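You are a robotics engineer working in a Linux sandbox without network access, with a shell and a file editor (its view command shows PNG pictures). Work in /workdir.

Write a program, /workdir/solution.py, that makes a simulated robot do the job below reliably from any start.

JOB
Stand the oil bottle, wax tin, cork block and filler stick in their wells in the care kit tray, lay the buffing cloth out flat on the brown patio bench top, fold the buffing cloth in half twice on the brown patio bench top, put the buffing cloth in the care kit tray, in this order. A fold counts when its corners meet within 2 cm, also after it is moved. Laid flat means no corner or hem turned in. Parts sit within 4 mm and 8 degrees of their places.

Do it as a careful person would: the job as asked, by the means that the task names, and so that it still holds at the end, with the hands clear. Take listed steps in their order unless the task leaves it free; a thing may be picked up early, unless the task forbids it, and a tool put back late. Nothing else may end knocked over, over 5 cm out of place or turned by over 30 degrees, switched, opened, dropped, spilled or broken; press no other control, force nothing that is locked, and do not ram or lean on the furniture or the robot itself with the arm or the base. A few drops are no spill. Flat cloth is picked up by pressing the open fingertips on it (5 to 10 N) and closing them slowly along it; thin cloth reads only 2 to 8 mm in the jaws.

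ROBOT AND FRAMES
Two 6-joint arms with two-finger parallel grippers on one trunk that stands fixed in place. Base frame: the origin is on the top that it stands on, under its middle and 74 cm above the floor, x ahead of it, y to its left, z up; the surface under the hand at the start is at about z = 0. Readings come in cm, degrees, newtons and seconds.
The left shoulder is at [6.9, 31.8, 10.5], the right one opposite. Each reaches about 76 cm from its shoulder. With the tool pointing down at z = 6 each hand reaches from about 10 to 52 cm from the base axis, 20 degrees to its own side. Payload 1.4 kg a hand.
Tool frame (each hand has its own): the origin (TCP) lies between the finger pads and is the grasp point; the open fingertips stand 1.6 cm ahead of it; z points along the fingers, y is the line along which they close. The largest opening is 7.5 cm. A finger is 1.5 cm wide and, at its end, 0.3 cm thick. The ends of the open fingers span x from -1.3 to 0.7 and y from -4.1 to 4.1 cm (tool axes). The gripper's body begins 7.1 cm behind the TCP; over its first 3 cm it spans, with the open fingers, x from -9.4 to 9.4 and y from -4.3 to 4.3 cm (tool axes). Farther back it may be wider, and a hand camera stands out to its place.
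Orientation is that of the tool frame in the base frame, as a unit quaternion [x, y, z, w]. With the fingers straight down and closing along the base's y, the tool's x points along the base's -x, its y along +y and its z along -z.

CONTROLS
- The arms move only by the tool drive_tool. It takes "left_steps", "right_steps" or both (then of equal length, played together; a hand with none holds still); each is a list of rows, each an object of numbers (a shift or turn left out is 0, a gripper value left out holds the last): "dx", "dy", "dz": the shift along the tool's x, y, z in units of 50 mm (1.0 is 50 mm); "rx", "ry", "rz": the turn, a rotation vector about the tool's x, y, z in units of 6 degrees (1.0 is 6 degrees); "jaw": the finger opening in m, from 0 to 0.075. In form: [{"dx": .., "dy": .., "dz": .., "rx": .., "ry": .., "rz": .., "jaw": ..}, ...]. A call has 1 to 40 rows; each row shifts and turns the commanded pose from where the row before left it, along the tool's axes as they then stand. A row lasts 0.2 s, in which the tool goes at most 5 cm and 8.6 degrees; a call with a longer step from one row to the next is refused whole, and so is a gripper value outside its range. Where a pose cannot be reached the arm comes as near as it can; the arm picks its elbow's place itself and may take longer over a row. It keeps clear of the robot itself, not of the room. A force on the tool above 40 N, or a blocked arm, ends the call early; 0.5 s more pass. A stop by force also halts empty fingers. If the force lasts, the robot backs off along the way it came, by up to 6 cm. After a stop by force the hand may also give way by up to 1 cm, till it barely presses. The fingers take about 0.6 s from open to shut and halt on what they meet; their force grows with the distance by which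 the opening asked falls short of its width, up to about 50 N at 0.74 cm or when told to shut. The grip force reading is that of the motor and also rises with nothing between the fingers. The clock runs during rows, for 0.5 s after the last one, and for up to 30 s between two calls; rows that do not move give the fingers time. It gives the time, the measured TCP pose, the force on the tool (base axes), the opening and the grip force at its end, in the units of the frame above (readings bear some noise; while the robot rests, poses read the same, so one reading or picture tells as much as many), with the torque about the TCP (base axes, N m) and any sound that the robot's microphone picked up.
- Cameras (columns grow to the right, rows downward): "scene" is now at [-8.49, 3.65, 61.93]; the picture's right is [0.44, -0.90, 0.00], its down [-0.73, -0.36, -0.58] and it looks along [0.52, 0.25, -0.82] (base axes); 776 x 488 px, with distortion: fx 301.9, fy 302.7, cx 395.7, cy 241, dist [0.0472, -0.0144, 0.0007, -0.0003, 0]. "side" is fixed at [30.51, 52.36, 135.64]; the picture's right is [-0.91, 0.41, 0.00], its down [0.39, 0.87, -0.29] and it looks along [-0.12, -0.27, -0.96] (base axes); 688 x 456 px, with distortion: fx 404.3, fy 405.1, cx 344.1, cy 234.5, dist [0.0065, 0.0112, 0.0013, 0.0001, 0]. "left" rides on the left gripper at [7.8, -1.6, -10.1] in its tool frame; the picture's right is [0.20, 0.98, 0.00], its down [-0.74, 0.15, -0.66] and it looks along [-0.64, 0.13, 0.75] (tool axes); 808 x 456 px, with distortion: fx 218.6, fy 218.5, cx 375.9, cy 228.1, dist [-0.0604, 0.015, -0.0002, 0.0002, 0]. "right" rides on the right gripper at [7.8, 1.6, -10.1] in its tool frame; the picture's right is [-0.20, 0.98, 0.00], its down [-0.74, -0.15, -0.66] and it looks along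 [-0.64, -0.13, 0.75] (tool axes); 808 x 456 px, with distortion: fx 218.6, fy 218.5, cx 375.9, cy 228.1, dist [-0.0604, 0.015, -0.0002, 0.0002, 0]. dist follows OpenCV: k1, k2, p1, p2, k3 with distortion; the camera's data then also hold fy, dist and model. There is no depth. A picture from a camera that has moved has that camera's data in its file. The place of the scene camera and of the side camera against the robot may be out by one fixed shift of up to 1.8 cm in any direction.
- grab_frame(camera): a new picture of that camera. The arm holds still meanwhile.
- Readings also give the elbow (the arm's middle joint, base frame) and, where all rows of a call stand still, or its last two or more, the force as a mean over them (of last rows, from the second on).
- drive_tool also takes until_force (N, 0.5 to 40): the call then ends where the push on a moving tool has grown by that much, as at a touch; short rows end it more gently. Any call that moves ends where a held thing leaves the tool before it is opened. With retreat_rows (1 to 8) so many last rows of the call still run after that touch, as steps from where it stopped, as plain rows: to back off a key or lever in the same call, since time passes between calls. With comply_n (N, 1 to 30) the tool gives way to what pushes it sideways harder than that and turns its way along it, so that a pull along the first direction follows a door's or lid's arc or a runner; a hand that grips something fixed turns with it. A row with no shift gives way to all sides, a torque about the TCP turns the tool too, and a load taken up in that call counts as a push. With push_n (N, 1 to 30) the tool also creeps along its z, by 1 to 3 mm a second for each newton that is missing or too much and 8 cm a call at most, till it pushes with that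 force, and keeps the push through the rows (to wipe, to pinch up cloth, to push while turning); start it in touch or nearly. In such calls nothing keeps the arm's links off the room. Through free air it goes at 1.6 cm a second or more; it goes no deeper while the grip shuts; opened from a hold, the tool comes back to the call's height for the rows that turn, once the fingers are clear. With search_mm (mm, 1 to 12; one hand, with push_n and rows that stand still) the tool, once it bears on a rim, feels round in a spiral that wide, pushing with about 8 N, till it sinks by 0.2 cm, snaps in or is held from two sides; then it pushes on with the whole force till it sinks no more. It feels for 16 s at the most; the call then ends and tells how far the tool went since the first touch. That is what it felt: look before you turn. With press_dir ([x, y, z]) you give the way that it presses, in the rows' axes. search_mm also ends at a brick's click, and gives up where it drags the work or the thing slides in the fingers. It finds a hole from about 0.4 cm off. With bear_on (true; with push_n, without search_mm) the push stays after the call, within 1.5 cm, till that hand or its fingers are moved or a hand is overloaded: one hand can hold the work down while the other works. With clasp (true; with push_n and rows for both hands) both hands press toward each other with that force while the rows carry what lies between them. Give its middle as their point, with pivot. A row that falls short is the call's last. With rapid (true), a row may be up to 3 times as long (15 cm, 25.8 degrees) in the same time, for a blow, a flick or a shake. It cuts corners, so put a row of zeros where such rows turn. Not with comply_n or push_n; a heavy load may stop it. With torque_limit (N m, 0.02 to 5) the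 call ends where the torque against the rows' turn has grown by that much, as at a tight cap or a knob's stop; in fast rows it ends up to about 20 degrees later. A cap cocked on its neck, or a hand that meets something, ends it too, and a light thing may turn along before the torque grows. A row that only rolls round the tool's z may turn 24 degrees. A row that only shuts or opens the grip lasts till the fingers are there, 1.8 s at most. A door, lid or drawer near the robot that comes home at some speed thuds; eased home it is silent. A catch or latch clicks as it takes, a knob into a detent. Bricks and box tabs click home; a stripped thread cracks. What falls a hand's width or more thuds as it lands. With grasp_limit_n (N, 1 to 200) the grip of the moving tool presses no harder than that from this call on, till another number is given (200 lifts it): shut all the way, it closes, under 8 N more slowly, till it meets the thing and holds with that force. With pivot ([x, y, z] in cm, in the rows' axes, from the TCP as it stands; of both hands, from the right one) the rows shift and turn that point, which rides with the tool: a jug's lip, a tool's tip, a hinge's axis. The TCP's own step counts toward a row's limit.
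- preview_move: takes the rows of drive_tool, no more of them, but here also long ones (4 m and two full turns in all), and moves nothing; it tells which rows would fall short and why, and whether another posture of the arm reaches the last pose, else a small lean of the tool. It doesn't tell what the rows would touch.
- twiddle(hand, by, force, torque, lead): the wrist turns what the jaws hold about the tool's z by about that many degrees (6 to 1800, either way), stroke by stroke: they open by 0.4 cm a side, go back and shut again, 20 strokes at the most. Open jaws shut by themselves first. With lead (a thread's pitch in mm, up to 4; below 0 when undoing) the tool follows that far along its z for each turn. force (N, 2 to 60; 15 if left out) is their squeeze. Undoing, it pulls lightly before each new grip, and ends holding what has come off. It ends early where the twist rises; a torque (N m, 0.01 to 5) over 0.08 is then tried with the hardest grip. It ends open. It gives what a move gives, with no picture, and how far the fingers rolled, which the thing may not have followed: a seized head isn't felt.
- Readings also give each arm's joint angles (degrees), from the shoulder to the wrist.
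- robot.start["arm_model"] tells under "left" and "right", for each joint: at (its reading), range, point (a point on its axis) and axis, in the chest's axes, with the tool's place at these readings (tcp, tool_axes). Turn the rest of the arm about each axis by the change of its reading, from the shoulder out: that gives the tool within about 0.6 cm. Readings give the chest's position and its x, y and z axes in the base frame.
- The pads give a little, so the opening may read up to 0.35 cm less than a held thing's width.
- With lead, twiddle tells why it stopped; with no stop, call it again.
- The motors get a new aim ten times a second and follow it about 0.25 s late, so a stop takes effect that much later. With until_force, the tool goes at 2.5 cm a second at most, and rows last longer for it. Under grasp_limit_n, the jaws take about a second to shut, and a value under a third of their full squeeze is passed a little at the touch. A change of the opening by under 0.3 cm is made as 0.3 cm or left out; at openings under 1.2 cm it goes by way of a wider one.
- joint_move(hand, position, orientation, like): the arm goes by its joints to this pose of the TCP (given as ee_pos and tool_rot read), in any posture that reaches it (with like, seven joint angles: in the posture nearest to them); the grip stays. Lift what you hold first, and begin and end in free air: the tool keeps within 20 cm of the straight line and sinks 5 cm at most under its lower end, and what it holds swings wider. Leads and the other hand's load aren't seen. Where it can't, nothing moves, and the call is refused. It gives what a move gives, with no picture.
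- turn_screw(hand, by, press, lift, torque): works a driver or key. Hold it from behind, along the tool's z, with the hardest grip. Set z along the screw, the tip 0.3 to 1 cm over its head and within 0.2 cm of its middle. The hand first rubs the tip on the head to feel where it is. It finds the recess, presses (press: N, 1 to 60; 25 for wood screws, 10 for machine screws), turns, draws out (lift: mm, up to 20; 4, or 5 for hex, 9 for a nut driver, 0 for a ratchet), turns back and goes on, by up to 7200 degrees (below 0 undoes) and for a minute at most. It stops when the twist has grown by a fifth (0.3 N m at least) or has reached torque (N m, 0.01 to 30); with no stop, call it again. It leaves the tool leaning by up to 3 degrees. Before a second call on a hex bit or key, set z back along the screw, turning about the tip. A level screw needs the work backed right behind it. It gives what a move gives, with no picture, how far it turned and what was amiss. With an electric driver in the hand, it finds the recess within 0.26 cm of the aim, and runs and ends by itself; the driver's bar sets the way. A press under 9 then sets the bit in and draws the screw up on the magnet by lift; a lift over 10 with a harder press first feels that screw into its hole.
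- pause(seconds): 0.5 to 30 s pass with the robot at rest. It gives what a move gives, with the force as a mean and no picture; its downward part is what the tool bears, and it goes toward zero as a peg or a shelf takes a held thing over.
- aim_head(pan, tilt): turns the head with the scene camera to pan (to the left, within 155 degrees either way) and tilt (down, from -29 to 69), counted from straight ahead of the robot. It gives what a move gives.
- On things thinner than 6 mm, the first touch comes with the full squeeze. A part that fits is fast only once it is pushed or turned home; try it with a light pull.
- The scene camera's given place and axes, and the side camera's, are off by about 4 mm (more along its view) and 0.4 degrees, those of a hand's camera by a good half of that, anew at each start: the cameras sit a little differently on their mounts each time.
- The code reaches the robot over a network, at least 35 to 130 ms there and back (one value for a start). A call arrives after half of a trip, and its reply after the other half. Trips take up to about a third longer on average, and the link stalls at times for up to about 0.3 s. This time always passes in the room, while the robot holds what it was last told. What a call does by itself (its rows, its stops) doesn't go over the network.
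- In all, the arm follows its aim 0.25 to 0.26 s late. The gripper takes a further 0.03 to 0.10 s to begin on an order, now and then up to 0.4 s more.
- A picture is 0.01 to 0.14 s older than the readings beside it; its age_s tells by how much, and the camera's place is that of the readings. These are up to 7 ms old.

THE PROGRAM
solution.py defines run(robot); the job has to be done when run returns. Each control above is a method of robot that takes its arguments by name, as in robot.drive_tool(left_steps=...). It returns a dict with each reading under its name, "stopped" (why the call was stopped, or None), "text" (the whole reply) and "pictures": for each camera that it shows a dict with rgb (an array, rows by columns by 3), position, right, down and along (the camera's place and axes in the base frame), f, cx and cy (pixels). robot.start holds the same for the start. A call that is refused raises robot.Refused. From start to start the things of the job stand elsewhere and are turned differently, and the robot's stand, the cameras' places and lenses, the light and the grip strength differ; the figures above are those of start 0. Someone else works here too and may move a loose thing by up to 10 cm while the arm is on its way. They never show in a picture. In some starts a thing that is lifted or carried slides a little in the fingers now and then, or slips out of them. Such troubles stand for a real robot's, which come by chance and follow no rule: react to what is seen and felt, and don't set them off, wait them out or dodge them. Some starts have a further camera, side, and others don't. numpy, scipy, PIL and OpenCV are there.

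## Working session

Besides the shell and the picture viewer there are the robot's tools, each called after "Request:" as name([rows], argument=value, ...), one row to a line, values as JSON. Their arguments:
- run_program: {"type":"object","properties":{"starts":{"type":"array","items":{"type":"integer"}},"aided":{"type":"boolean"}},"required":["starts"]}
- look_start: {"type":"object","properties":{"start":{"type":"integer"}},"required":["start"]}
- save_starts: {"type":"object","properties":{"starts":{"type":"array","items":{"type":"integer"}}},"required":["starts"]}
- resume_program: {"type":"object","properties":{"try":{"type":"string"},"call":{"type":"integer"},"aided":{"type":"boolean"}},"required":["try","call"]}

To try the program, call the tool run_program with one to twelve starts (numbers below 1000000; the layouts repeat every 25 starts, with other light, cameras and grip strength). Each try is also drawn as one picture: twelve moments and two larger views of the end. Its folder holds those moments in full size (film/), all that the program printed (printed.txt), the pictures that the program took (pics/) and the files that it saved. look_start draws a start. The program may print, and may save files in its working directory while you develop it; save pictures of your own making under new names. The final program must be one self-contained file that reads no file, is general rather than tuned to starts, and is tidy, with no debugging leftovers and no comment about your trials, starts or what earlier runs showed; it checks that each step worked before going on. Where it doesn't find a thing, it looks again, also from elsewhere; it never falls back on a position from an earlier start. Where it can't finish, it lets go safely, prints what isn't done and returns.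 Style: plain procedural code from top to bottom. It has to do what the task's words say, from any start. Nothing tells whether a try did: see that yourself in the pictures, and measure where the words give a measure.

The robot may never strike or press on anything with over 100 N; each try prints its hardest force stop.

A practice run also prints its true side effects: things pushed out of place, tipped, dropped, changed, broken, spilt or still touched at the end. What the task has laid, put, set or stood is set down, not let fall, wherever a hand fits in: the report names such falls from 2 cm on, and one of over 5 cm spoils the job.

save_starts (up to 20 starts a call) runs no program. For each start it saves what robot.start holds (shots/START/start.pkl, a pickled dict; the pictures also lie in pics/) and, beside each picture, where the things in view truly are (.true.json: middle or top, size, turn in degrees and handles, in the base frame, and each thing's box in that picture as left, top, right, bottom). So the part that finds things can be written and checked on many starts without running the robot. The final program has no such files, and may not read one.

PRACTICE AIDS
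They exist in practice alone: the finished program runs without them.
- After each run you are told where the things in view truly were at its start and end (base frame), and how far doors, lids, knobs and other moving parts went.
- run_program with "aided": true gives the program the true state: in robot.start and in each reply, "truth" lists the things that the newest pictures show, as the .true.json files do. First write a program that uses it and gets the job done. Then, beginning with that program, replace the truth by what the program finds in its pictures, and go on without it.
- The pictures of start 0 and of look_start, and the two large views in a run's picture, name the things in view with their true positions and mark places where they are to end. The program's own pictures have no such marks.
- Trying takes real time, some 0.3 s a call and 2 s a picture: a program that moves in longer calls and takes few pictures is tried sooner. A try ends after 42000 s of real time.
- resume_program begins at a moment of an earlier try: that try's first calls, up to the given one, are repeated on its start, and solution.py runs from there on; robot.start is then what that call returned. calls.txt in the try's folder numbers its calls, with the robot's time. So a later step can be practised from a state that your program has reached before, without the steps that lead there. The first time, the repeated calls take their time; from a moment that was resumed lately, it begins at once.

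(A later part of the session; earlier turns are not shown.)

View /workdir/runs/222_start234/film.png

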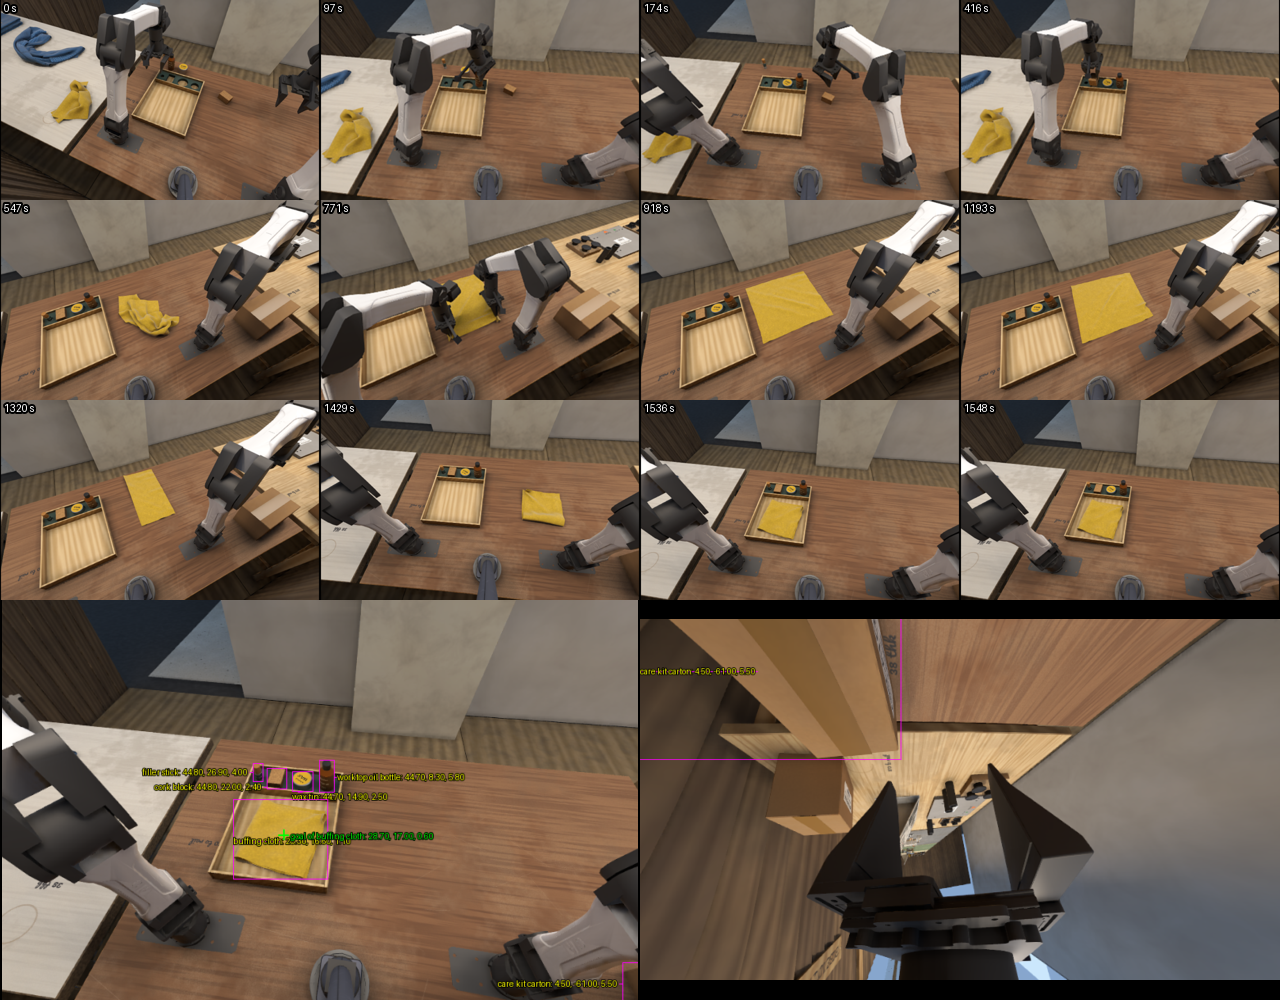

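```bash
cd /workdir/dev; cat src/62_parts.py src/64_stand.py
```

```text
# --------------------------------------------------------------------------- planning how to move a part


def seat_pose(job, part):
    return compose(job.tray, (at_height(part.seat, TRAY_FLOOR), np.eye(3)))


def is_seated(job, part):
    place = job.places[part.name]
    return norm(place[0] - seat_pose(job, part)[0]) < 0.6 and place[1][2, 2] > math.cos(math.radians(7))


def above(pose, height):
    return pose[0] + height * UP, pose[1]


def backed_off(pose, distance):
    return pose[0] - distance * pose[1][:, 2], pose[1]


def grip_pose(part, place, spin, pitch):
    """The tool's pose with the middle of the pads on a part's axis; spin and pitch are in the part's own frame."""
    axes = attitude(spin, pitch)
    pad, lowest = axes @ (-0.3, 0, max(0.7, 2.05 - part.size[-1])), (finger_corners(1, 0) @ axes.T)[:, 2].min()
    return compose(place, (np.array([-pad[0], -pad[1], part.grip - lowest]), axes))


def way_out(part, pitch):
    """How far the open hand has to back off from a grip to be clear of the part."""
    cosine, sine = np.abs(direction(pitch))
    return (part.height - part.grip) * cosine + part.size[0] * sine + 2.0


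def best_grip(job, hand, part, place, side, pitch, slack):
    """The cost and spin of the roomiest grip on a part at a place, of those that the arm can take and lift.

    side tells across which of a block's sides the jaws close, slack how much wider than the part they open.
    """
    askew = (0, 12, -12) if slack > RELEASE_SLACK else (0,)
    spins = [(spin, 0) for spin in range(0, 360, 12)] if len(part.size) == 1 else [
        (90 * side + turn + off, abs(off) / 2) for turn in (0, 180) for off in askew]
    opening, options = min(7.5, 2 * part.size[-1 - side] + slack), []
    for spin, cost in spins:
        pose = grip_pose(part, place, spin, pitch)
        poses = [pose, (pose[0] + at_height(direction(bearing(hand, pose[0])), 5), pose[1]),
                 *(backed_off(pose, share * way_out(part, pitch)) for share in (0.5, 1))]
        lowest = min(place_points(pose, finger_corners(way, opening))[:, 2].min() for way in (1, -1))
        if lowest > ground_level(job, pose[0]) % TRAY_HEIGHT - 0.25 and all(joints_for(job, hand, pose, 5) is not None for pose in poses):
            room = clearance(job, hand, poses, opening).min()
            if room > 0.05:
                tilt, roll = math.degrees(math.acos(min(1.0, -pose[1][2, 2]))), joints_for(job, hand, pose)[5]
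                options.append((cost + 4 / min(room + 0.6, 3) + (roll / 70) ** 2 + (tilt / 23) ** 2, spin))
    return min(options, default=(math.inf, None))


def plan_move(job, part, place, goals):
    """The easiest way for one hand to take a part from its place to one of these poses, or None."""
    plans = []
    pitches = range(-20, 45, 4) if place[1][2, 2] > 0.7 else [way * pitch for way in (1, -1) for pitch in range(42, 133, 6)]
    for hand, side, pitch in itertools.product(HANDS, range(len(part.size)), pitches):
        cost, spin = best_grip(job, hand, part, place, side, pitch, min(GRIP_SLACK, 2 * part.size[-1]))
        for goal in goals if spin is not None else ():
            goal_cost, goal_spin = best_grip(job, hand, part, goal, side, pitch, RELEASE_SLACK)
            if goal_spin is not None:
                tried = sum(old.hand == hand and abs(old.pitch - pitch) < 5 for old in job.failed_plans)
                plans.append(SimpleNamespace(
                    cost=cost + goal_cost + side + 1.5 * tried, hand=hand, span=2 * part.size[-1 - side],
                    place=place, spin=spin, pitch=pitch,
                    goal=goal, goal_axes=grip_pose(part, goal, goal_spin, pitch)[1], way_out=way_out(part, pitch)))
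    return min(plans, key=lambda plan: plan.cost, default=None)


def free_spots(job):
    """Points of the bench with much room round them, near enough for both arms."""
    spots = grid_points((24, 38), (-21, 0), 3).reshape(-1, 3)
    room = np.min([distance_to(thing, spots) for thing in obstacles(job)], axis=0)
    return spots[np.argsort(np.linalg.norm(spots - ARM_BASE["left"], axis=1) - 4 * np.minimum(room, 9))[:2]]


def plan_part(job, part):
    """The next move for a part: into its well if that is easy, else to a handier place on the bench."""
    place = job.places.pop(part.name)
    plan = plan_move(job, part, place, [seat_pose(job, part)]) if place[1][2, 2] > 0.7 else None
    spots = free_spots(job)
    if not plan or plan.cost > 11.5 and np.linalg.norm(spots - place[0], axis=1).min() > 4:
        turns = (0,) if len(part.size) == 1 else (0, 45, -45)
        plan = (plan_move(job, part, place, [(spot, rot_z(bearing("left", spot) + turn)) for spot in spots for turn in turns]) or plan
                or plan_move(job, part, place, [lying_pose(part, spots[0], yaw) for yaw in (30, 210)]))
    job.places[part.name] = place
    if not plan:
        raise Trouble("it is out of reach")
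    return plan
# --------------------------------------------------------------------------- standing the parts in their wells


def lift(job, hand, height):
    carry(job, {hand: [tip_of(tool(job, hand)) + height * UP]}, step=1.5)


def refit(job, view, part, place, shift, tilt, turn):
    """A part's pose and its agreement with a picture, searched about a place on the ground."""
    middle = place_points(place, UP * part.height / 2)
    return fit_part(job, view, part, place, (middle, np.eye(3)), (shift, shift, min(shift, 0.4), tilt, tilt, turn))


def pick(job, part, plan):
    """Look at the part from just above it, grip it and lift it; gives its pose in the tool's frame.

    One that slides far down in the fingers could swing: the plan then is to put it back.
    """
    hand, opening = plan.hand, min(7.5, plan.span + min(GRIP_SLACK, 2 * part.size[-1]))
    ready = backed_off(grip_pose(part, plan.place, plan.spin, plan.pitch), plan.way_out)
    travel(job, {hand: backed_off(ready, 1)}, {hand: opening})
    come_to(job, {hand: ready})
    view = look(job, hand)
    place, agreement = max((refit(job, view, part, plan.place, shift, 0.5, 3) for shift in (0.4, 0.8)), key=lambda fit: fit[1])
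    job.trace("hover", round(agreement, 2), place[0] - plan.place[0])
    if agreement < 0.45:
        raise Trouble(f"the {part.name} isn't where it was")
    pose = grip_pose(part, place, plan.spin, plan.pitch)
    come_to(job, {hand: backed_off(pose, 2.0)})
    come_to(job, {hand: pose})
    set_jaws(job, {hand: [plan.span + 0.6, plan.span + 0.6, 0]}, grasp_limit_n=GRIP_FORCE)
    if abs(width(job, hand) - plan.span) > 0.7:
        raise Trouble(f"the fingers missed the {part.name}")
    grip = compose(invert(tool(job, hand)), (place[0], place[1] @ rot_z(wrap(plan.spin, 90) * (len(part.size) == 2))))
    grip[0][1] = 0
    del job.places[part.name]
    job.load[hand] = place_points(grip, part_hull(part))
    lift(job, hand, 4.5)
    held = see_held(job, hand, part, grip)
    if (held[0] - grip[0])[2] > 1.3 and place[1][2, 2] > 0.99:
        plan.goal, plan.goal_axes = place, pose[1]
    return held


def see_held(job, hand, part, grip):
    """The pose of a held part in the tool's frame: near to what it was, unless it has clearly slid or swung."""
    view, frame = look(job, hand), tool(job, hand)
    pads = backed_off(frame, -0.5)[0], rot_z(heading(frame[1][:, 1]) - 90)
    colours, fits = bench_colours(job, view), []
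    for drop, spread, doubt in ((0, (0.15, 0.1, 0.12, 0.6, 0.8, 1), 0), (0, (0.3, 0.18, 0.3, 1.2, 1.5, 1), 0.06),
                                (0, (0.2, 0.15, 0.9, 0.8, 1.5, 1), 0.1), (0, (0.2, 0.15, 0.2, 0.8, 12, 1), 0.18),
                                (part.height / 4, (0.3, 0.15, 0.7, 0.8, 3, 1), 0.12)):
        pose, agreement = fit_part(job, view, part, above(compose(frame, grip), -drop), pads, spread)
        fits.append((pose, agreement, agreement + likeness(job, view, colours, part, pose[0][None], pose[1], 1)[0] - doubt))
    pose, agreement, _ = max(fits, key=lambda fit: fit[2])
    job.trace("held", np.array([fit[2] for fit in fits]), place_points(invert(frame), pose[0]) - grip[0], rotvec(frame[1].T @ pose[1] @ grip[1].T))
    if agreement < 0.34 or width(job, hand) < part.size[-1]:
        raise Trouble(f"the {part.name} doesn't show between the fingers")
    grip = compose(invert(frame), pose)
    job.load[hand] = place_points(grip, part_hull(part))
    return grip


def see_seat(job, hand, part, grip):
    """Where a held part's seat is by the hand's camera, in that arm's own reckoning."""
    view = look(job, hand)
    hide_part(view, part, compose(tool(job, hand), grip))
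    for other in PARTS:
        if other.name in job.places:
            hide_part(view, other, job.places[other.name])
    believed = view.pose
    if not fit_to_tray(view, job.tray, (0.5, 0.7)):
        raise Trouble("the tray isn't where it was")
    return compose(believed, compose(invert(view.pose), seat_pose(job, part)))


def release(job, plan):
    """Open the fingers a little and back off from the part that they held."""
    hand, pose = plan.hand, tool(job, plan.hand)
    set_jaws(job, {hand: [plan.span + RELEASE_SLACK] * 3})
    job.load[hand] = np.zeros((0, 3))
    glide(job, {hand: [backed_off(pose, plan.way_out)]}, 1.0)


def tool_over(part, goal, grip, axes):
    """The tool's pose that puts a part, held with this grip, at a goal, with the tool as near to these axes as can be."""
    turn = heading(goal[1].T @ axes[:, 1]) - heading(grip[1][1])
    turn = turn if len(part.size) == 1 else 180 * round(turn / 180)
    return compose((goal[0], goal[1] @ rot_z(turn)), invert(grip))


def set_down(job, part, plan, grip):
    """Put a held part down on the bench."""
    hand = plan.hand
    travel(job, {hand: above(tool_over(part, plan.goal, grip, plan.goal_axes), 5)})
    pose = tool_over(part, plan.goal, see_held(job, hand, part, grip), plan.goal_axes)
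    come_to(job, {hand: above(pose, 1.5)})
    glide(job, {hand: [above(pose, -0.6)]}, 0.8)
    release(job, plan)
    job.places[part.name] = plan.goal


def lower(job, hand, pose):
    """Take a part down to its seat, circling a little if it bears on the rim; tells whether it got there."""
    def height():
        job.trace("down", tool(job, hand)[0] - pose[0])
        return (tool(job, hand)[0] - pose[0])[2]

    glide(job, {hand: [above(pose, 0.4)]}, 0.6)
    for radius in (0.3, 0.5, 0.62, 0.75, 0.9):
        if height() > 1.1:
            ring = [at_height(radius * direction(angle), 0.3) for angle in range(0, 360, 45)] + [0.3 * UP]
            follow(job, {hand: [must_reach(job, hand, (pose[0] + offset, pose[1])) for offset in ring]})
    if height() < 1.35:
        glide(job, {hand: [above(pose, -0.4)]}, 0.6)
    return height() < 0.5


def insert(job, part, plan, grip):
    """Bring a held part over its well, line the two up by the hand's camera and lower it in."""
    hand, lip = plan.hand, RACK_TOP - TRAY_FLOOR
    for short, high in ((12, 6), (16, 8), (8, 8), (14, 8)):
        # The grip is checked short of the well, whose rim could be taken for the part's foot.
        position, axes = above(tool_over(part, plan.goal, grip, plan.goal_axes), high)
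        travel(job, {hand: within_reach(job, hand, (position - at_height(short * direction(bearing(hand, position)), 0), axes))})
        grip = see_held(job, hand, part, grip)
        travel(job, {hand: above(tool_over(part, plan.goal, grip, plan.goal_axes), 5)})
        for height in (lip + 1.6, lip + 0.7, lip + 0.5, None):
            seat = see_seat(job, hand, part, grip)
            pose = tool_over(part, seat, grip, plan.goal_axes)
            off = place_points(invert(seat), compose(tool(job, hand), grip)[0])
            job.trace("off", off, rotvec(seat[1].T @ tool(job, hand)[1] @ grip[1]))
            if height is None or (norm(off[:2]) < 0.16 and off[2] < lip + 1.0):
                break
            come_to(job, {hand: above(pose, height)})
        if lower(job, hand, pose):
            release(job, plan)
            job.places[part.name] = seat_pose(job, part)
            return
        lift(job, hand, 6)
    raise Trouble(f"the {part.name} doesn't go into its well")


def follow_tray(job, view):
    """Keep track of the tray, should it have been moved."""
    for part in PARTS:
        if part.name in job.places:
            hide_part(view, part, job.places[part.name])
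    view.hidden |= cv2.dilate(yellowness(view), np.ones((7, 7))) > 0.9
    seen_from = view.pose
    match = fit_to_tray(view, job.tray, (0.5, 0.5), (6, 4, 3, 2))
    view.pose = seen_from
    tray = tray_in_view(match, job.tray) if match else spot_tray(view)
    view.hidden[:] = False
    if not tray:
        raise Trouble("the tray isn't in sight")
    job.trace("tray", tray[0] - job.tray[0])
    for part in PARTS:
        if part.name in job.places and is_seated(job, part):
            job.places[part.name] = compose(tray, compose(invert(job.tray), job.places[part.name]))
    job.tray = tray


def find_part(job, view, part):
    """A part's pose in a picture: where it was last known, else in its well or perched on the rim, else anywhere; or None."""
    seat, colours = seat_pose(job, part), bench_colours(job, view)
    for guess in filter(None, (job.places.get(part.name), seat)):
        fits, perches = [], [(1, (0.3, 10, 5), 0.22), (1.5, (0.3, 5, 5), 0.22)] if norm(guess[0] - seat[0]) < 0.6 else []
        for rise, spread, doubt in [(0, (0.15, 0.5, 2), 0)] + perches:
            place, agreement = refit(job, view, part, above(guess, rise), *spread)
            score = likeness(job, view, colours, part, place[0][None], place[1], 1)[0]
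            job.trace("known", part.name, rise, round(agreement, 2), round(score, 2))
            if agreement > 0.5 and score > 0.25:
                fits.append((agreement + score - doubt, place))
            elif not rise:
                fits.append((agreement + score, None))
        place = max(fits, key=lambda fit: fit[0])[1]
        if place:
            return place
    return spot_part(job, view, part) or (spot_part(job, view, part, lying=True) if len(part.size) == 1 else None)


def survey(job, needed):
    """Look where the tray and the parts are now; if the needed one doesn't show, look from elsewhere."""
    park(job)
    view = look_towards(job, (42, 10))
    follow_tray(job, view)
    places = {part.name: find_part(job, view, part) for part in PARTS}
    for target in ((35, -25), (35, 35)):
        places[needed.name] = places[needed.name] or find_part(job, look_towards(job, target), needed)
    job.places = {name: place for name, place in places.items() if place}
    if needed.name not in job.places:
        raise Trouble(f"the {needed.name} isn't in sight")


def let_go_safely(job, plan):
    """After a mishap, put down what the hand still holds on a free spot, and get the hand clear."""
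    hand = plan.hand
    for spot in [*free_spots(job)] * 2:
        with contextlib.suppress(Trouble):
            if len(job.load[hand]) and width(job, hand) > 1:
                lift(job, hand, max(1, 11 - tip_of(tool(job, hand))[2]))
                axes = rot_z(bearing(hand, spot) - bearing(hand, tool(job, hand)[0])) @ tool(job, hand)[1]
                load = job.load[hand] @ axes.T
                pose = spot - at_height(load.mean(0), load[:, 2].min()), axes
                travel(job, {hand: within_reach(job, hand, above(pose, 5))})
                carry(job, {hand: [tip_of(above(pose, -0.6))]}, {hand: axes}, 0.8)
            job.load[hand] = np.zeros((0, 3))
            set_jaws(job, {hand: [max(width(job, hand), min(7.5, plan.span + RELEASE_SLACK))] * 3})
            return carry(job, {hand: [tip_of(backed_off(tool(job, hand), plan.way_out))]}, step=1.5)
    raise Trouble(f"the {hand} hand doesn't get clear")


def stand_in_well(job, part):
    """Move a part till it is seen to stand in its well."""
    problem, job.failed_plans = "it keeps coming out", []
    for _ in range(12):
        plan = None
        try:
            survey(job, part)
            if is_seated(job, part):
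                return
            plan = plan_part(job, part)
            job.trace("plan", part.name, plan.goal[0], plan.hand, round(plan.cost, 1), plan.pitch, plan.spin, plan.span, plan.place[0], plan.place[1][:, 2])
            grip = pick(job, part, plan)
            (insert if norm(plan.goal[0] - seat_pose(job, part)[0]) < 1 else set_down)(job, part, plan, grip)
        except Trouble as trouble:
            job.trace("TROUBLE", trouble)
            problem = trouble
            if plan:
                job.failed_plans.append(plan)
                let_go_safely(job, plan)
    raise Trouble(f"the {part.name} isn't in its well: {problem}")
```

```bash
cd /workdir; cmp solution.py dev/final_222.py && echo same; wc solution.py; ls runs/222_start234 | head -20; ls runs/222_start234/pics | wc -l; head -150 runs/222_start234/calls.txt | cut -c1-160
```

```text
same
  2618  17151 133292 solution.py
calls.txt
film
film.png
pics
printed.txt
solution.py
336
1 2.3 s drive_tool
2 5.7 s drive_tool
3 7.0 s aim_head
4 7.2 s grab_frame
5 11.2 s drive_tool
6 12.4 s pause
7 12.5 s grab_frame
8 14.9 s drive_tool
9 16.1 s pause
10 16.2 s grab_frame
11 18.5 s drive_tool
12 19.6 s pause
13 19.7 s grab_frame
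14 22.7 s drive_tool
15 23.8 s pause
16 24.0 s grab_frame
17 26.7 s drive_tool
18 27.8 s pause
19 27.9 s grab_frame
20 32.0 s drive_tool
21 38.1 s drive_tool
22 39.2 s pause
23 39.4 s grab_frame
24 41.6 s drive_tool
25 42.7 s pause
26 42.9 s grab_frame
27 45.2 s drive_tool
28 46.3 s pause
29 46.4 s grab_frame
30 49.6 s drive_tool
31 50.7 s pause
32 50.8 s grab_frame
33 53.0 s drive_tool
34 54.1 s pause
35 54.2 s grab_frame
36 60.0 s drive_tool
37 60.1 s grab_frame
38 74.9 s drive_tool
39 75.9 s drive_tool
40 77.0 s pause
41 77.2 s grab_frame
42 79.9 s drive_tool
43 81.0 s pause
44 82.5 s drive_tool
45 83.6 s pause
46 85.4 s drive_tool
47 87.3 s drive_tool
48 87.4 s grab_frame
49 91.2 s drive_tool
50 91.3 s grab_frame
51 94.5 s drive_tool
52 94.7 s grab_frame
53 95.8 s drive_tool
54 96.9 s pause
55 97.0 s grab_frame
56 98.1 s drive_tool
57 99.2 s pause
58 99.3 s grab_frame
59 100.5 s drive_tool
60 101.6 s pause
61 101.7 s grab_frame
62 103.5 s drive_tool
63 105.1 s drive_tool
64 106.5 s drive_tool
65 109.8 s drive_tool
66 114.2 s drive_tool
67 114.4 s grab_frame
68 116.0 s grab_frame
69 122.8 s drive_tool
70 123.9 s drive_tool
71 125.0 s pause
72 125.2 s grab_frame
73 127.5 s drive_tool
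74 128.7 s pause
75 130.1 s drive_tool
76 131.2 s pause
77 133.0 s drive_tool
78 134.8 s drive_tool
79 134.9 s grab_frame
80 139.2 s drive_tool
81 139.4 s grab_frame
82 142.7 s drive_tool
83 142.8 s grab_frame
84 143.9 s drive_tool
85 145.0 s pause
86 145.2 s grab_frame
87 146.3 s drive_tool
88 147.4 s pause
89 147.5 s grab_frame
90 148.7 s drive_tool
91 149.8 s pause
92 149.9 s grab_frame
93 151.8 s drive_tool
94 153.3 s drive_tool
95 154.7 s drive_tool
96 156.9 s drive_tool
97 161.3 s drive_tool
98 161.4 s grab_frame
99 164.8 s grab_frame
100 174.2 s drive_tool
101 175.2 s drive_tool
102 176.3 s pause
103 176.5 s grab_frame
104 178.6 s drive_tool
105 179.7 s pause
106 181.1 s drive_tool
107 182.2 s pause
108 184.7 s drive_tool
109 186.1 s drive_tool
110 187.8 s drive_tool
111 193.7 s drive_tool
112 193.8 s grab_frame
113 208.8 s drive_tool
114 209.9 s drive_tool
115 211.1 s pause
116 211.2 s grab_frame
117 213.3 s drive_tool
118 214.4 s pause
119 215.9 s drive_tool
120 217.0 s pause
121 218.6 s drive_tool
122 220.5 s drive_tool
123 220.6 s grab_frame
124 227.2 s drive_tool
125 227.4 s grab_frame
126 230.4 s drive_tool
127 230.5 s grab_frame
128 231.7 s drive_tool
129 232.8 s pause
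130 233.0 s grab_frame
131 234.1 s drive_tool
132 235.2 s pause
133 235.3 s grab_frame
134 236.4 s drive_tool
135 237.5 s pause
136 237.7 s grab_frame
137 239.6 s drive_tool
138 242.0 s drive_tool
139 244.5 s drive_tool
140 246.9 s drive_tool
141 249.3 s drive_tool
142 251.7 s drive_tool
143 253.9 s drive_tool
144 256.1 s drive_tool
145 256.2 s grab_frame
146 259.8 s drive_tool
147 259.9 s grab_frame
148 261.4 s drive_tool
149 262.5 s pause
150 262.6 s grab_frame
```

View /workdir/dev/m1.png

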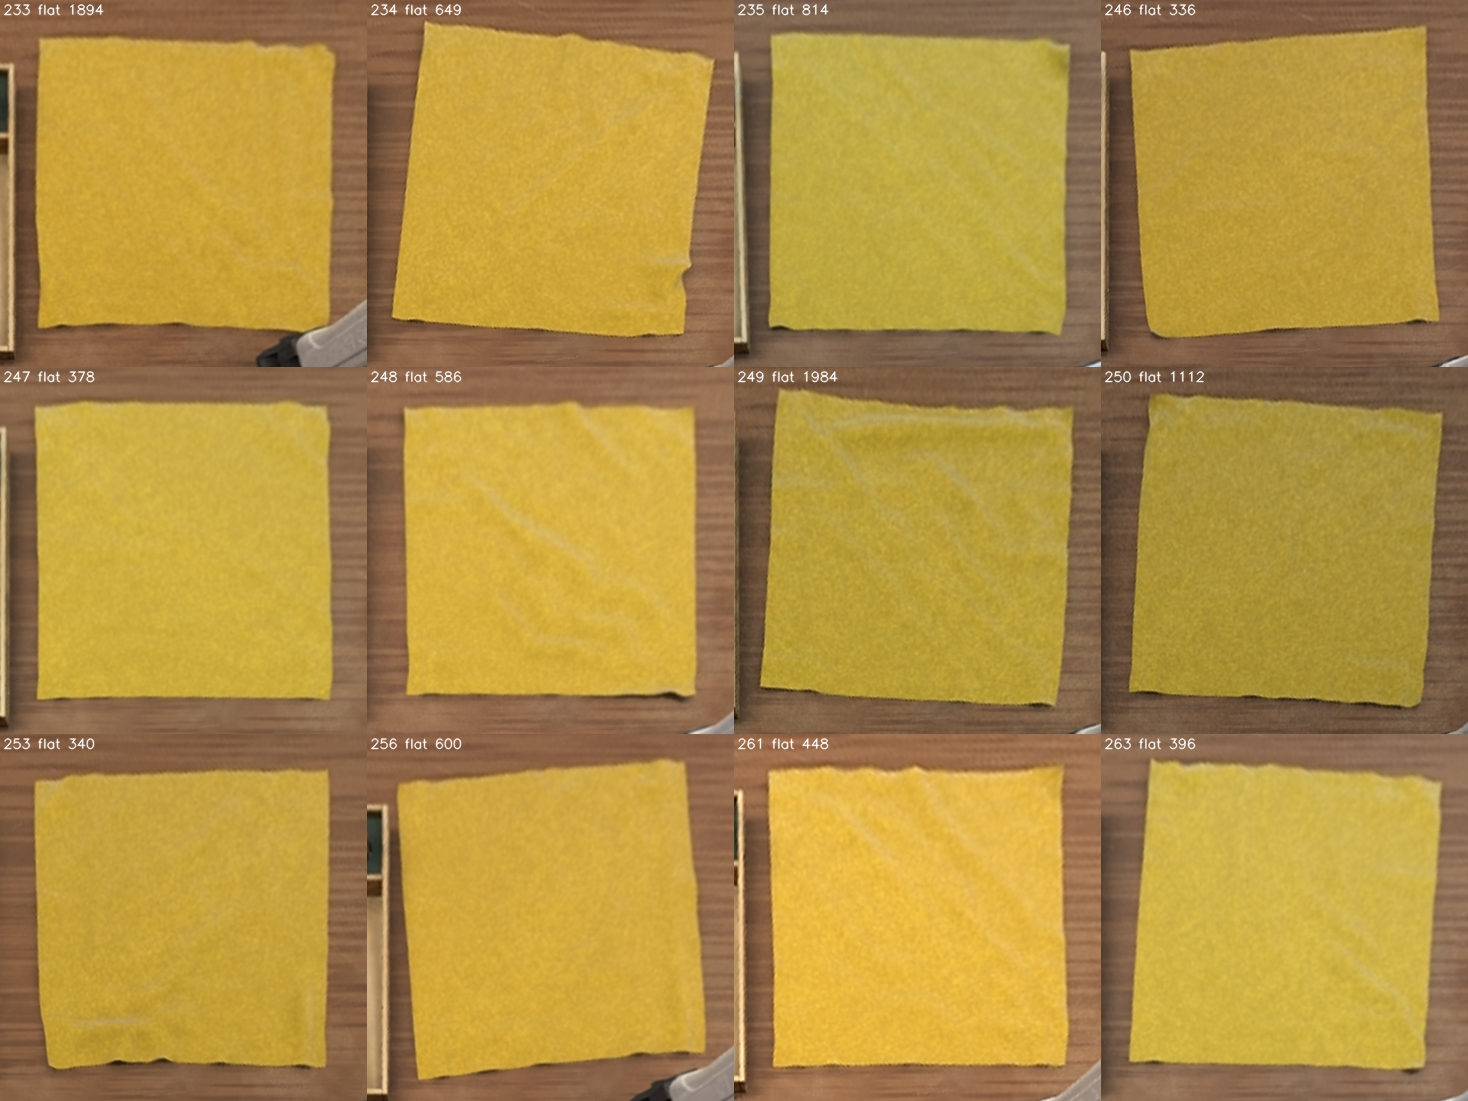

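View /workdir/dev/m2.png

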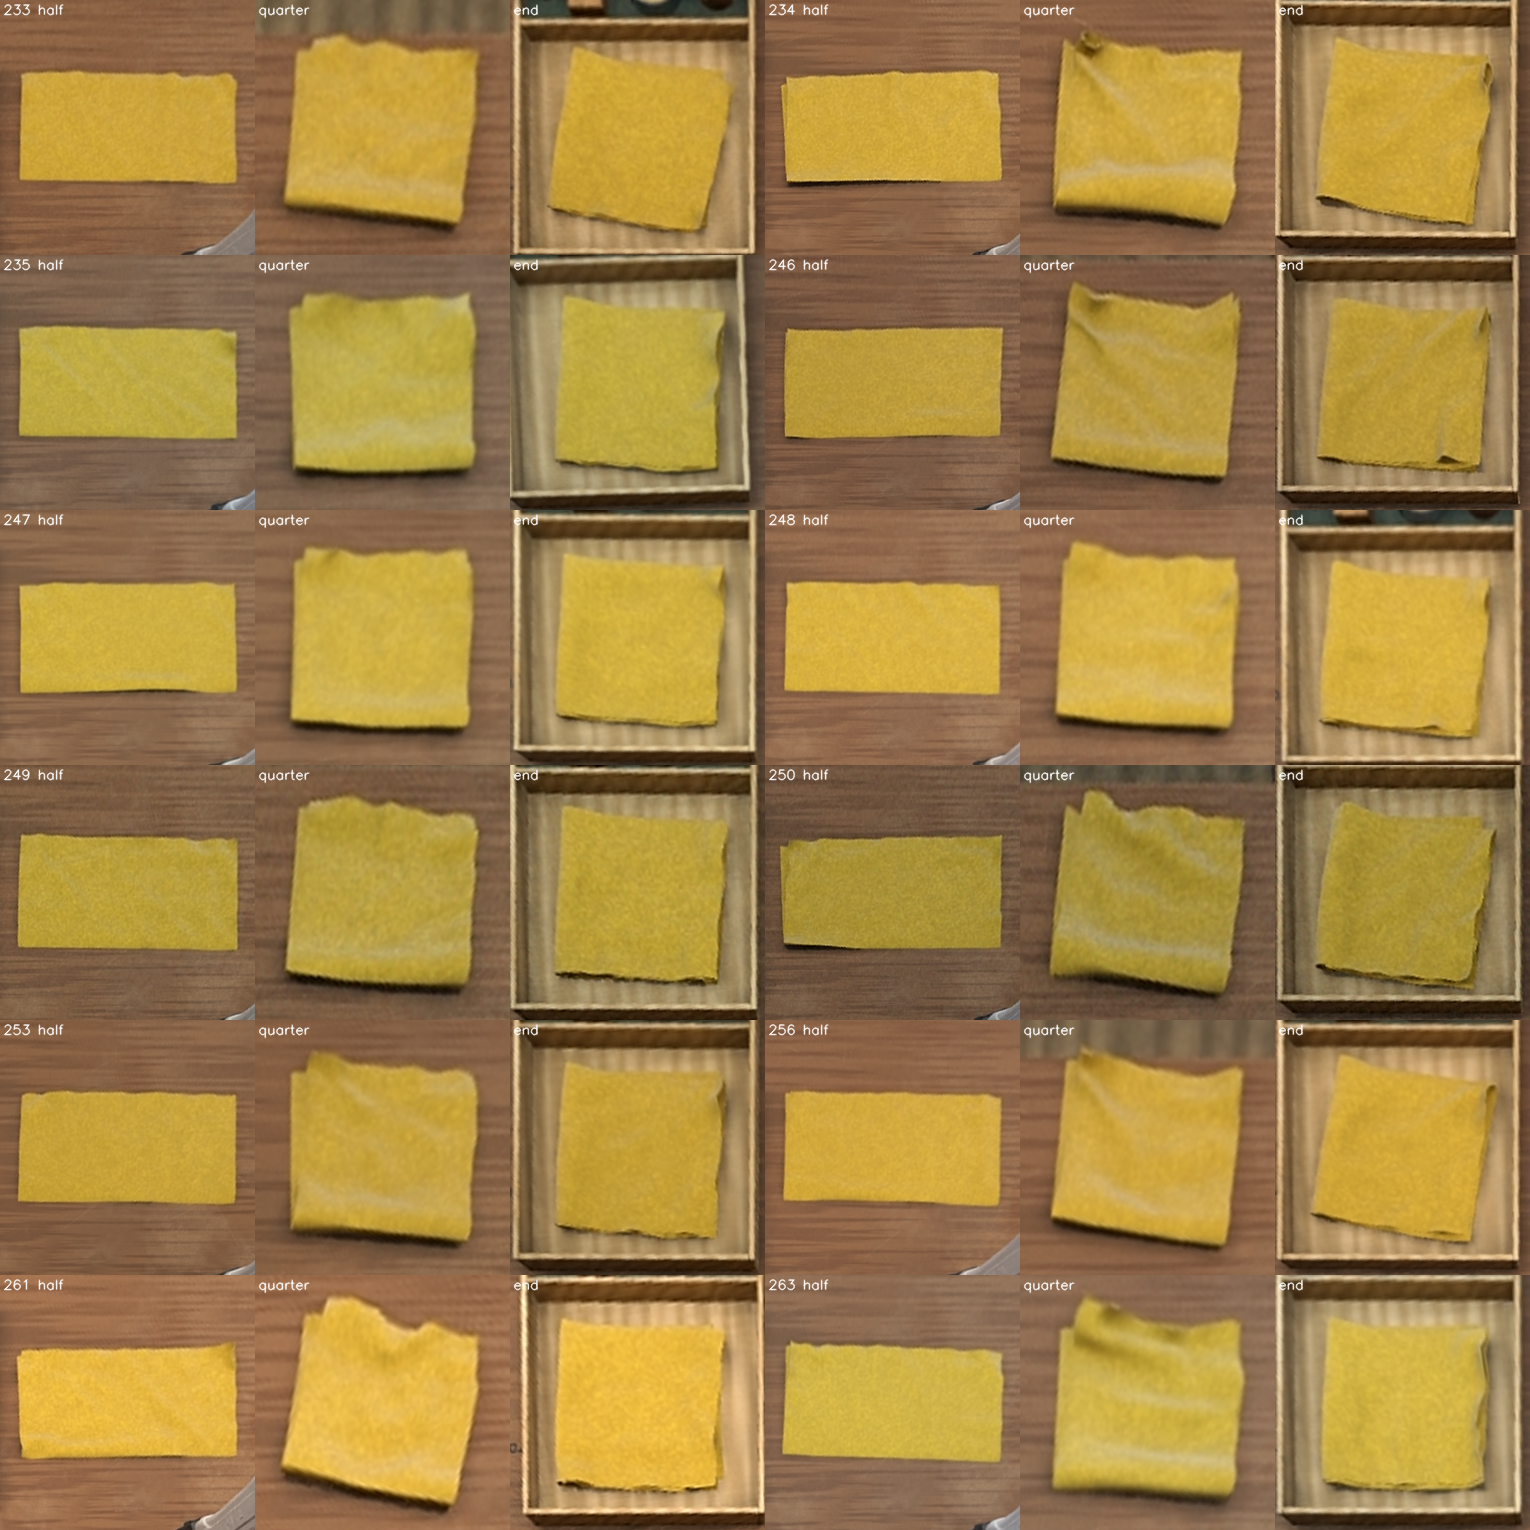

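```bash
cd /workdir; ls runs/222_start234/pics | grep png | awk -F_ '$1+0>=95 && $1+0<=330' | tr '\n' ' '; echo; sed -n 150,300p runs/222_start234/calls.txt | tr '\n' ';' | cut -c1-5000; echo; grep -v -E 's (drive_tool|pause|grab_frame|aim_head)$' runs/222_start253/calls.txt | head; ls dev/src; wc -l dev/src/*
```

```text
097_left.png 100_left.png 102_left.png 105_left.png 109_left.png 112_left.png 119_scene.png 120_scene.png 125_right.png 135_scene.png 140_left.png 148_left.png 150_left.png 152_left.png 156_left.png 159_left.png 162_left.png 172_left.png 174_left.png 178_left.png 181_left.png 191_left.png 193_left.png 196_left.png 200_left.png 203_left.png 213_left.png 215_left.png 218_left.png 221_left.png 237_scene.png 241_left.png 249_left.png 251_left.png 253_left.png 256_left.png 259_left.png 269_left.png 271_left.png 275_left.png 278_left.png 281_left.png 292_scene.png 293_scene.png 297_left.png 304_left.png 307_left.png 309_left.png 312_left.png 315_left.png 321_scene.png 323_scene.png 324_scene.png 327_scene.png 
150 262.6 s grab_frame;151 263.8 s drive_tool;152 264.9 s pause;153 265.0 s grab_frame;154 267.0 s drive_tool;155 269.4 s drive_tool;156 271.8 s drive_tool;157 274.2 s drive_tool;158 276.8 s drive_tool;159 279.2 s drive_tool;160 281.3 s drive_tool;161 282.9 s drive_tool;162 283.0 s grab_frame;163 286.2 s drive_tool;164 286.4 s grab_frame;165 287.8 s drive_tool;166 289.0 s pause;167 289.1 s grab_frame;168 290.3 s drive_tool;169 291.4 s pause;170 291.5 s grab_frame;171 292.6 s drive_tool;172 293.8 s pause;173 293.9 s grab_frame;174 295.8 s drive_tool;175 298.2 s drive_tool;176 300.8 s drive_tool;177 303.3 s drive_tool;178 305.8 s drive_tool;179 308.2 s drive_tool;180 310.3 s drive_tool;181 312.4 s drive_tool;182 312.5 s grab_frame;183 315.9 s drive_tool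;184 316.1 s grab_frame;185 317.6 s drive_tool;186 318.8 s pause;187 318.9 s grab_frame;188 320.0 s drive_tool;189 321.1 s pause;190 321.2 s grab_frame;191 323.2 s drive_tool;192 325.7 s drive_tool;193 328.1 s drive_tool;194 330.6 s drive_tool;195 333.0 s drive_tool;196 335.4 s drive_tool;197 337.5 s drive_tool;198 338.9 s drive_tool;199 343.0 s drive_tool;200 345.4 s drive_tool;201 347.1 s drive_tool;202 348.9 s drive_tool;203 354.6 s drive_tool;204 354.6 s grab_frame;205 368.3 s drive_tool;206 369.7 s drive_tool;207 370.9 s pause;208 371.0 s grab_frame;209 372.8 s drive_tool;210 373.9 s pause;211 375.4 s drive_tool;212 376.5 s pause;213 378.1 s drive_tool;214 379.9 s drive_tool;215 380.1 s grab_frame;216 384.4 s drive_tool;217 384.5 s grab_frame;218 387.6 s drive_tool;219 387.7 s grab_frame;220 389.3 s drive_tool;221 390.4 s pause;222 390.6 s grab_frame;223 391.7 s drive_tool;224 392.8 s pause;225 392.9 s grab_frame;226 394.8 s drive_tool;227 397.2 s drive_tool;228 399.7 s drive_tool;229 402.1 s drive_tool;230 404.6 s drive_tool;231 407.1 s drive_tool;232 409.1 s drive_tool;233 411.4 s drive_tool;234 411.5 s grab_frame;235 414.8 s drive_tool;236 415.0 s grab_frame;237 416.4 s drive_tool;238 417.6 s pause;239 417.7 s grab_frame;240 419.1 s drive_tool;241 420.2 s pause;242 420.3 s grab_frame;243 421.4 s drive_tool;244 422.6 s pause;245 422.7 s grab_frame;246 424.6 s drive_tool;247 427.0 s drive_tool;248 429.5 s drive_tool;249 431.9 s drive_tool;250 434.4 s drive_tool;251 435.4 s drive_tool;252 437.2 s drive_tool;253 439.3 s drive_tool;254 443.1 s drive_tool;255 443.3 s grab_frame;256 445.9 s grab_frame;257 453.7 s drive_tool;258 454.7 s drive_tool;259 455.8 s pause;260 455.9 s grab_frame;261 458.1 s drive_tool;262 459.3 s pause;263 461.0 s drive_tool;264 462.1 s pause;265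 463.8 s drive_tool;266 465.6 s drive_tool;267 465.7 s grab_frame;268 469.5 s drive_tool;269 469.6 s grab_frame;270 472.9 s drive_tool;271 473.0 s grab_frame;272 474.6 s drive_tool;273 475.8 s pause;274 475.9 s grab_frame;275 477.0 s drive_tool;276 478.1 s pause;277 478.2 s grab_frame;278 480.2 s drive_tool;279 481.6 s drive_tool;280 483.1 s drive_tool;281 485.3 s drive_tool;282 488.8 s drive_tool;283 488.9 s grab_frame;284 494.5 s aim_head;285 494.6 s grab_frame;286 494.8 s grab_frame;287 497.7 s drive_tool;288 500.0 s aim_head;289 500.1 s grab_frame;290 504.3 s drive_tool;291 505.8 s drive_tool;292 506.9 s pause;293 509.1 s drive_tool;294 511.8 s drive_tool;295 512.8 s drive_tool;296 514.0 s drive_tool;297 518.8 s drive_tool;298 523.0 s drive_tool;299 526.7 s drive_tool;300 529.3 s pause;

00_head.py
10_geometry.py
20_hand.py
30_tray.py
40_motion.py
50_looking.py
60_part_sight.py
62_parts.py
64_stand.py
70_cloth.py
72_pinch.py
74_flatten.py
76_fold.py
78_flip.py
80_stow.py
90_run.py
    84 dev/src/00_head.py
   247 dev/src/10_geometry.py
    83 dev/src/20_hand.py
   157 dev/src/30_tray.py
   283 dev/src/40_motion.py
   115 dev/src/50_looking.py
   172 dev/src/60_part_sight.py
    92 dev/src/62_parts.py
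   233 dev/src/64_stand.py
   188 dev/src/70_cloth.py
   170 dev/src/72_pinch.py
   262 dev/src/74_flatten.py
   126 dev/src/76_fold.py
   219 dev/src/78_flip.py
   165 dev/src/80_stow.py
    45 dev/src/90_run.py
  2641 total
```

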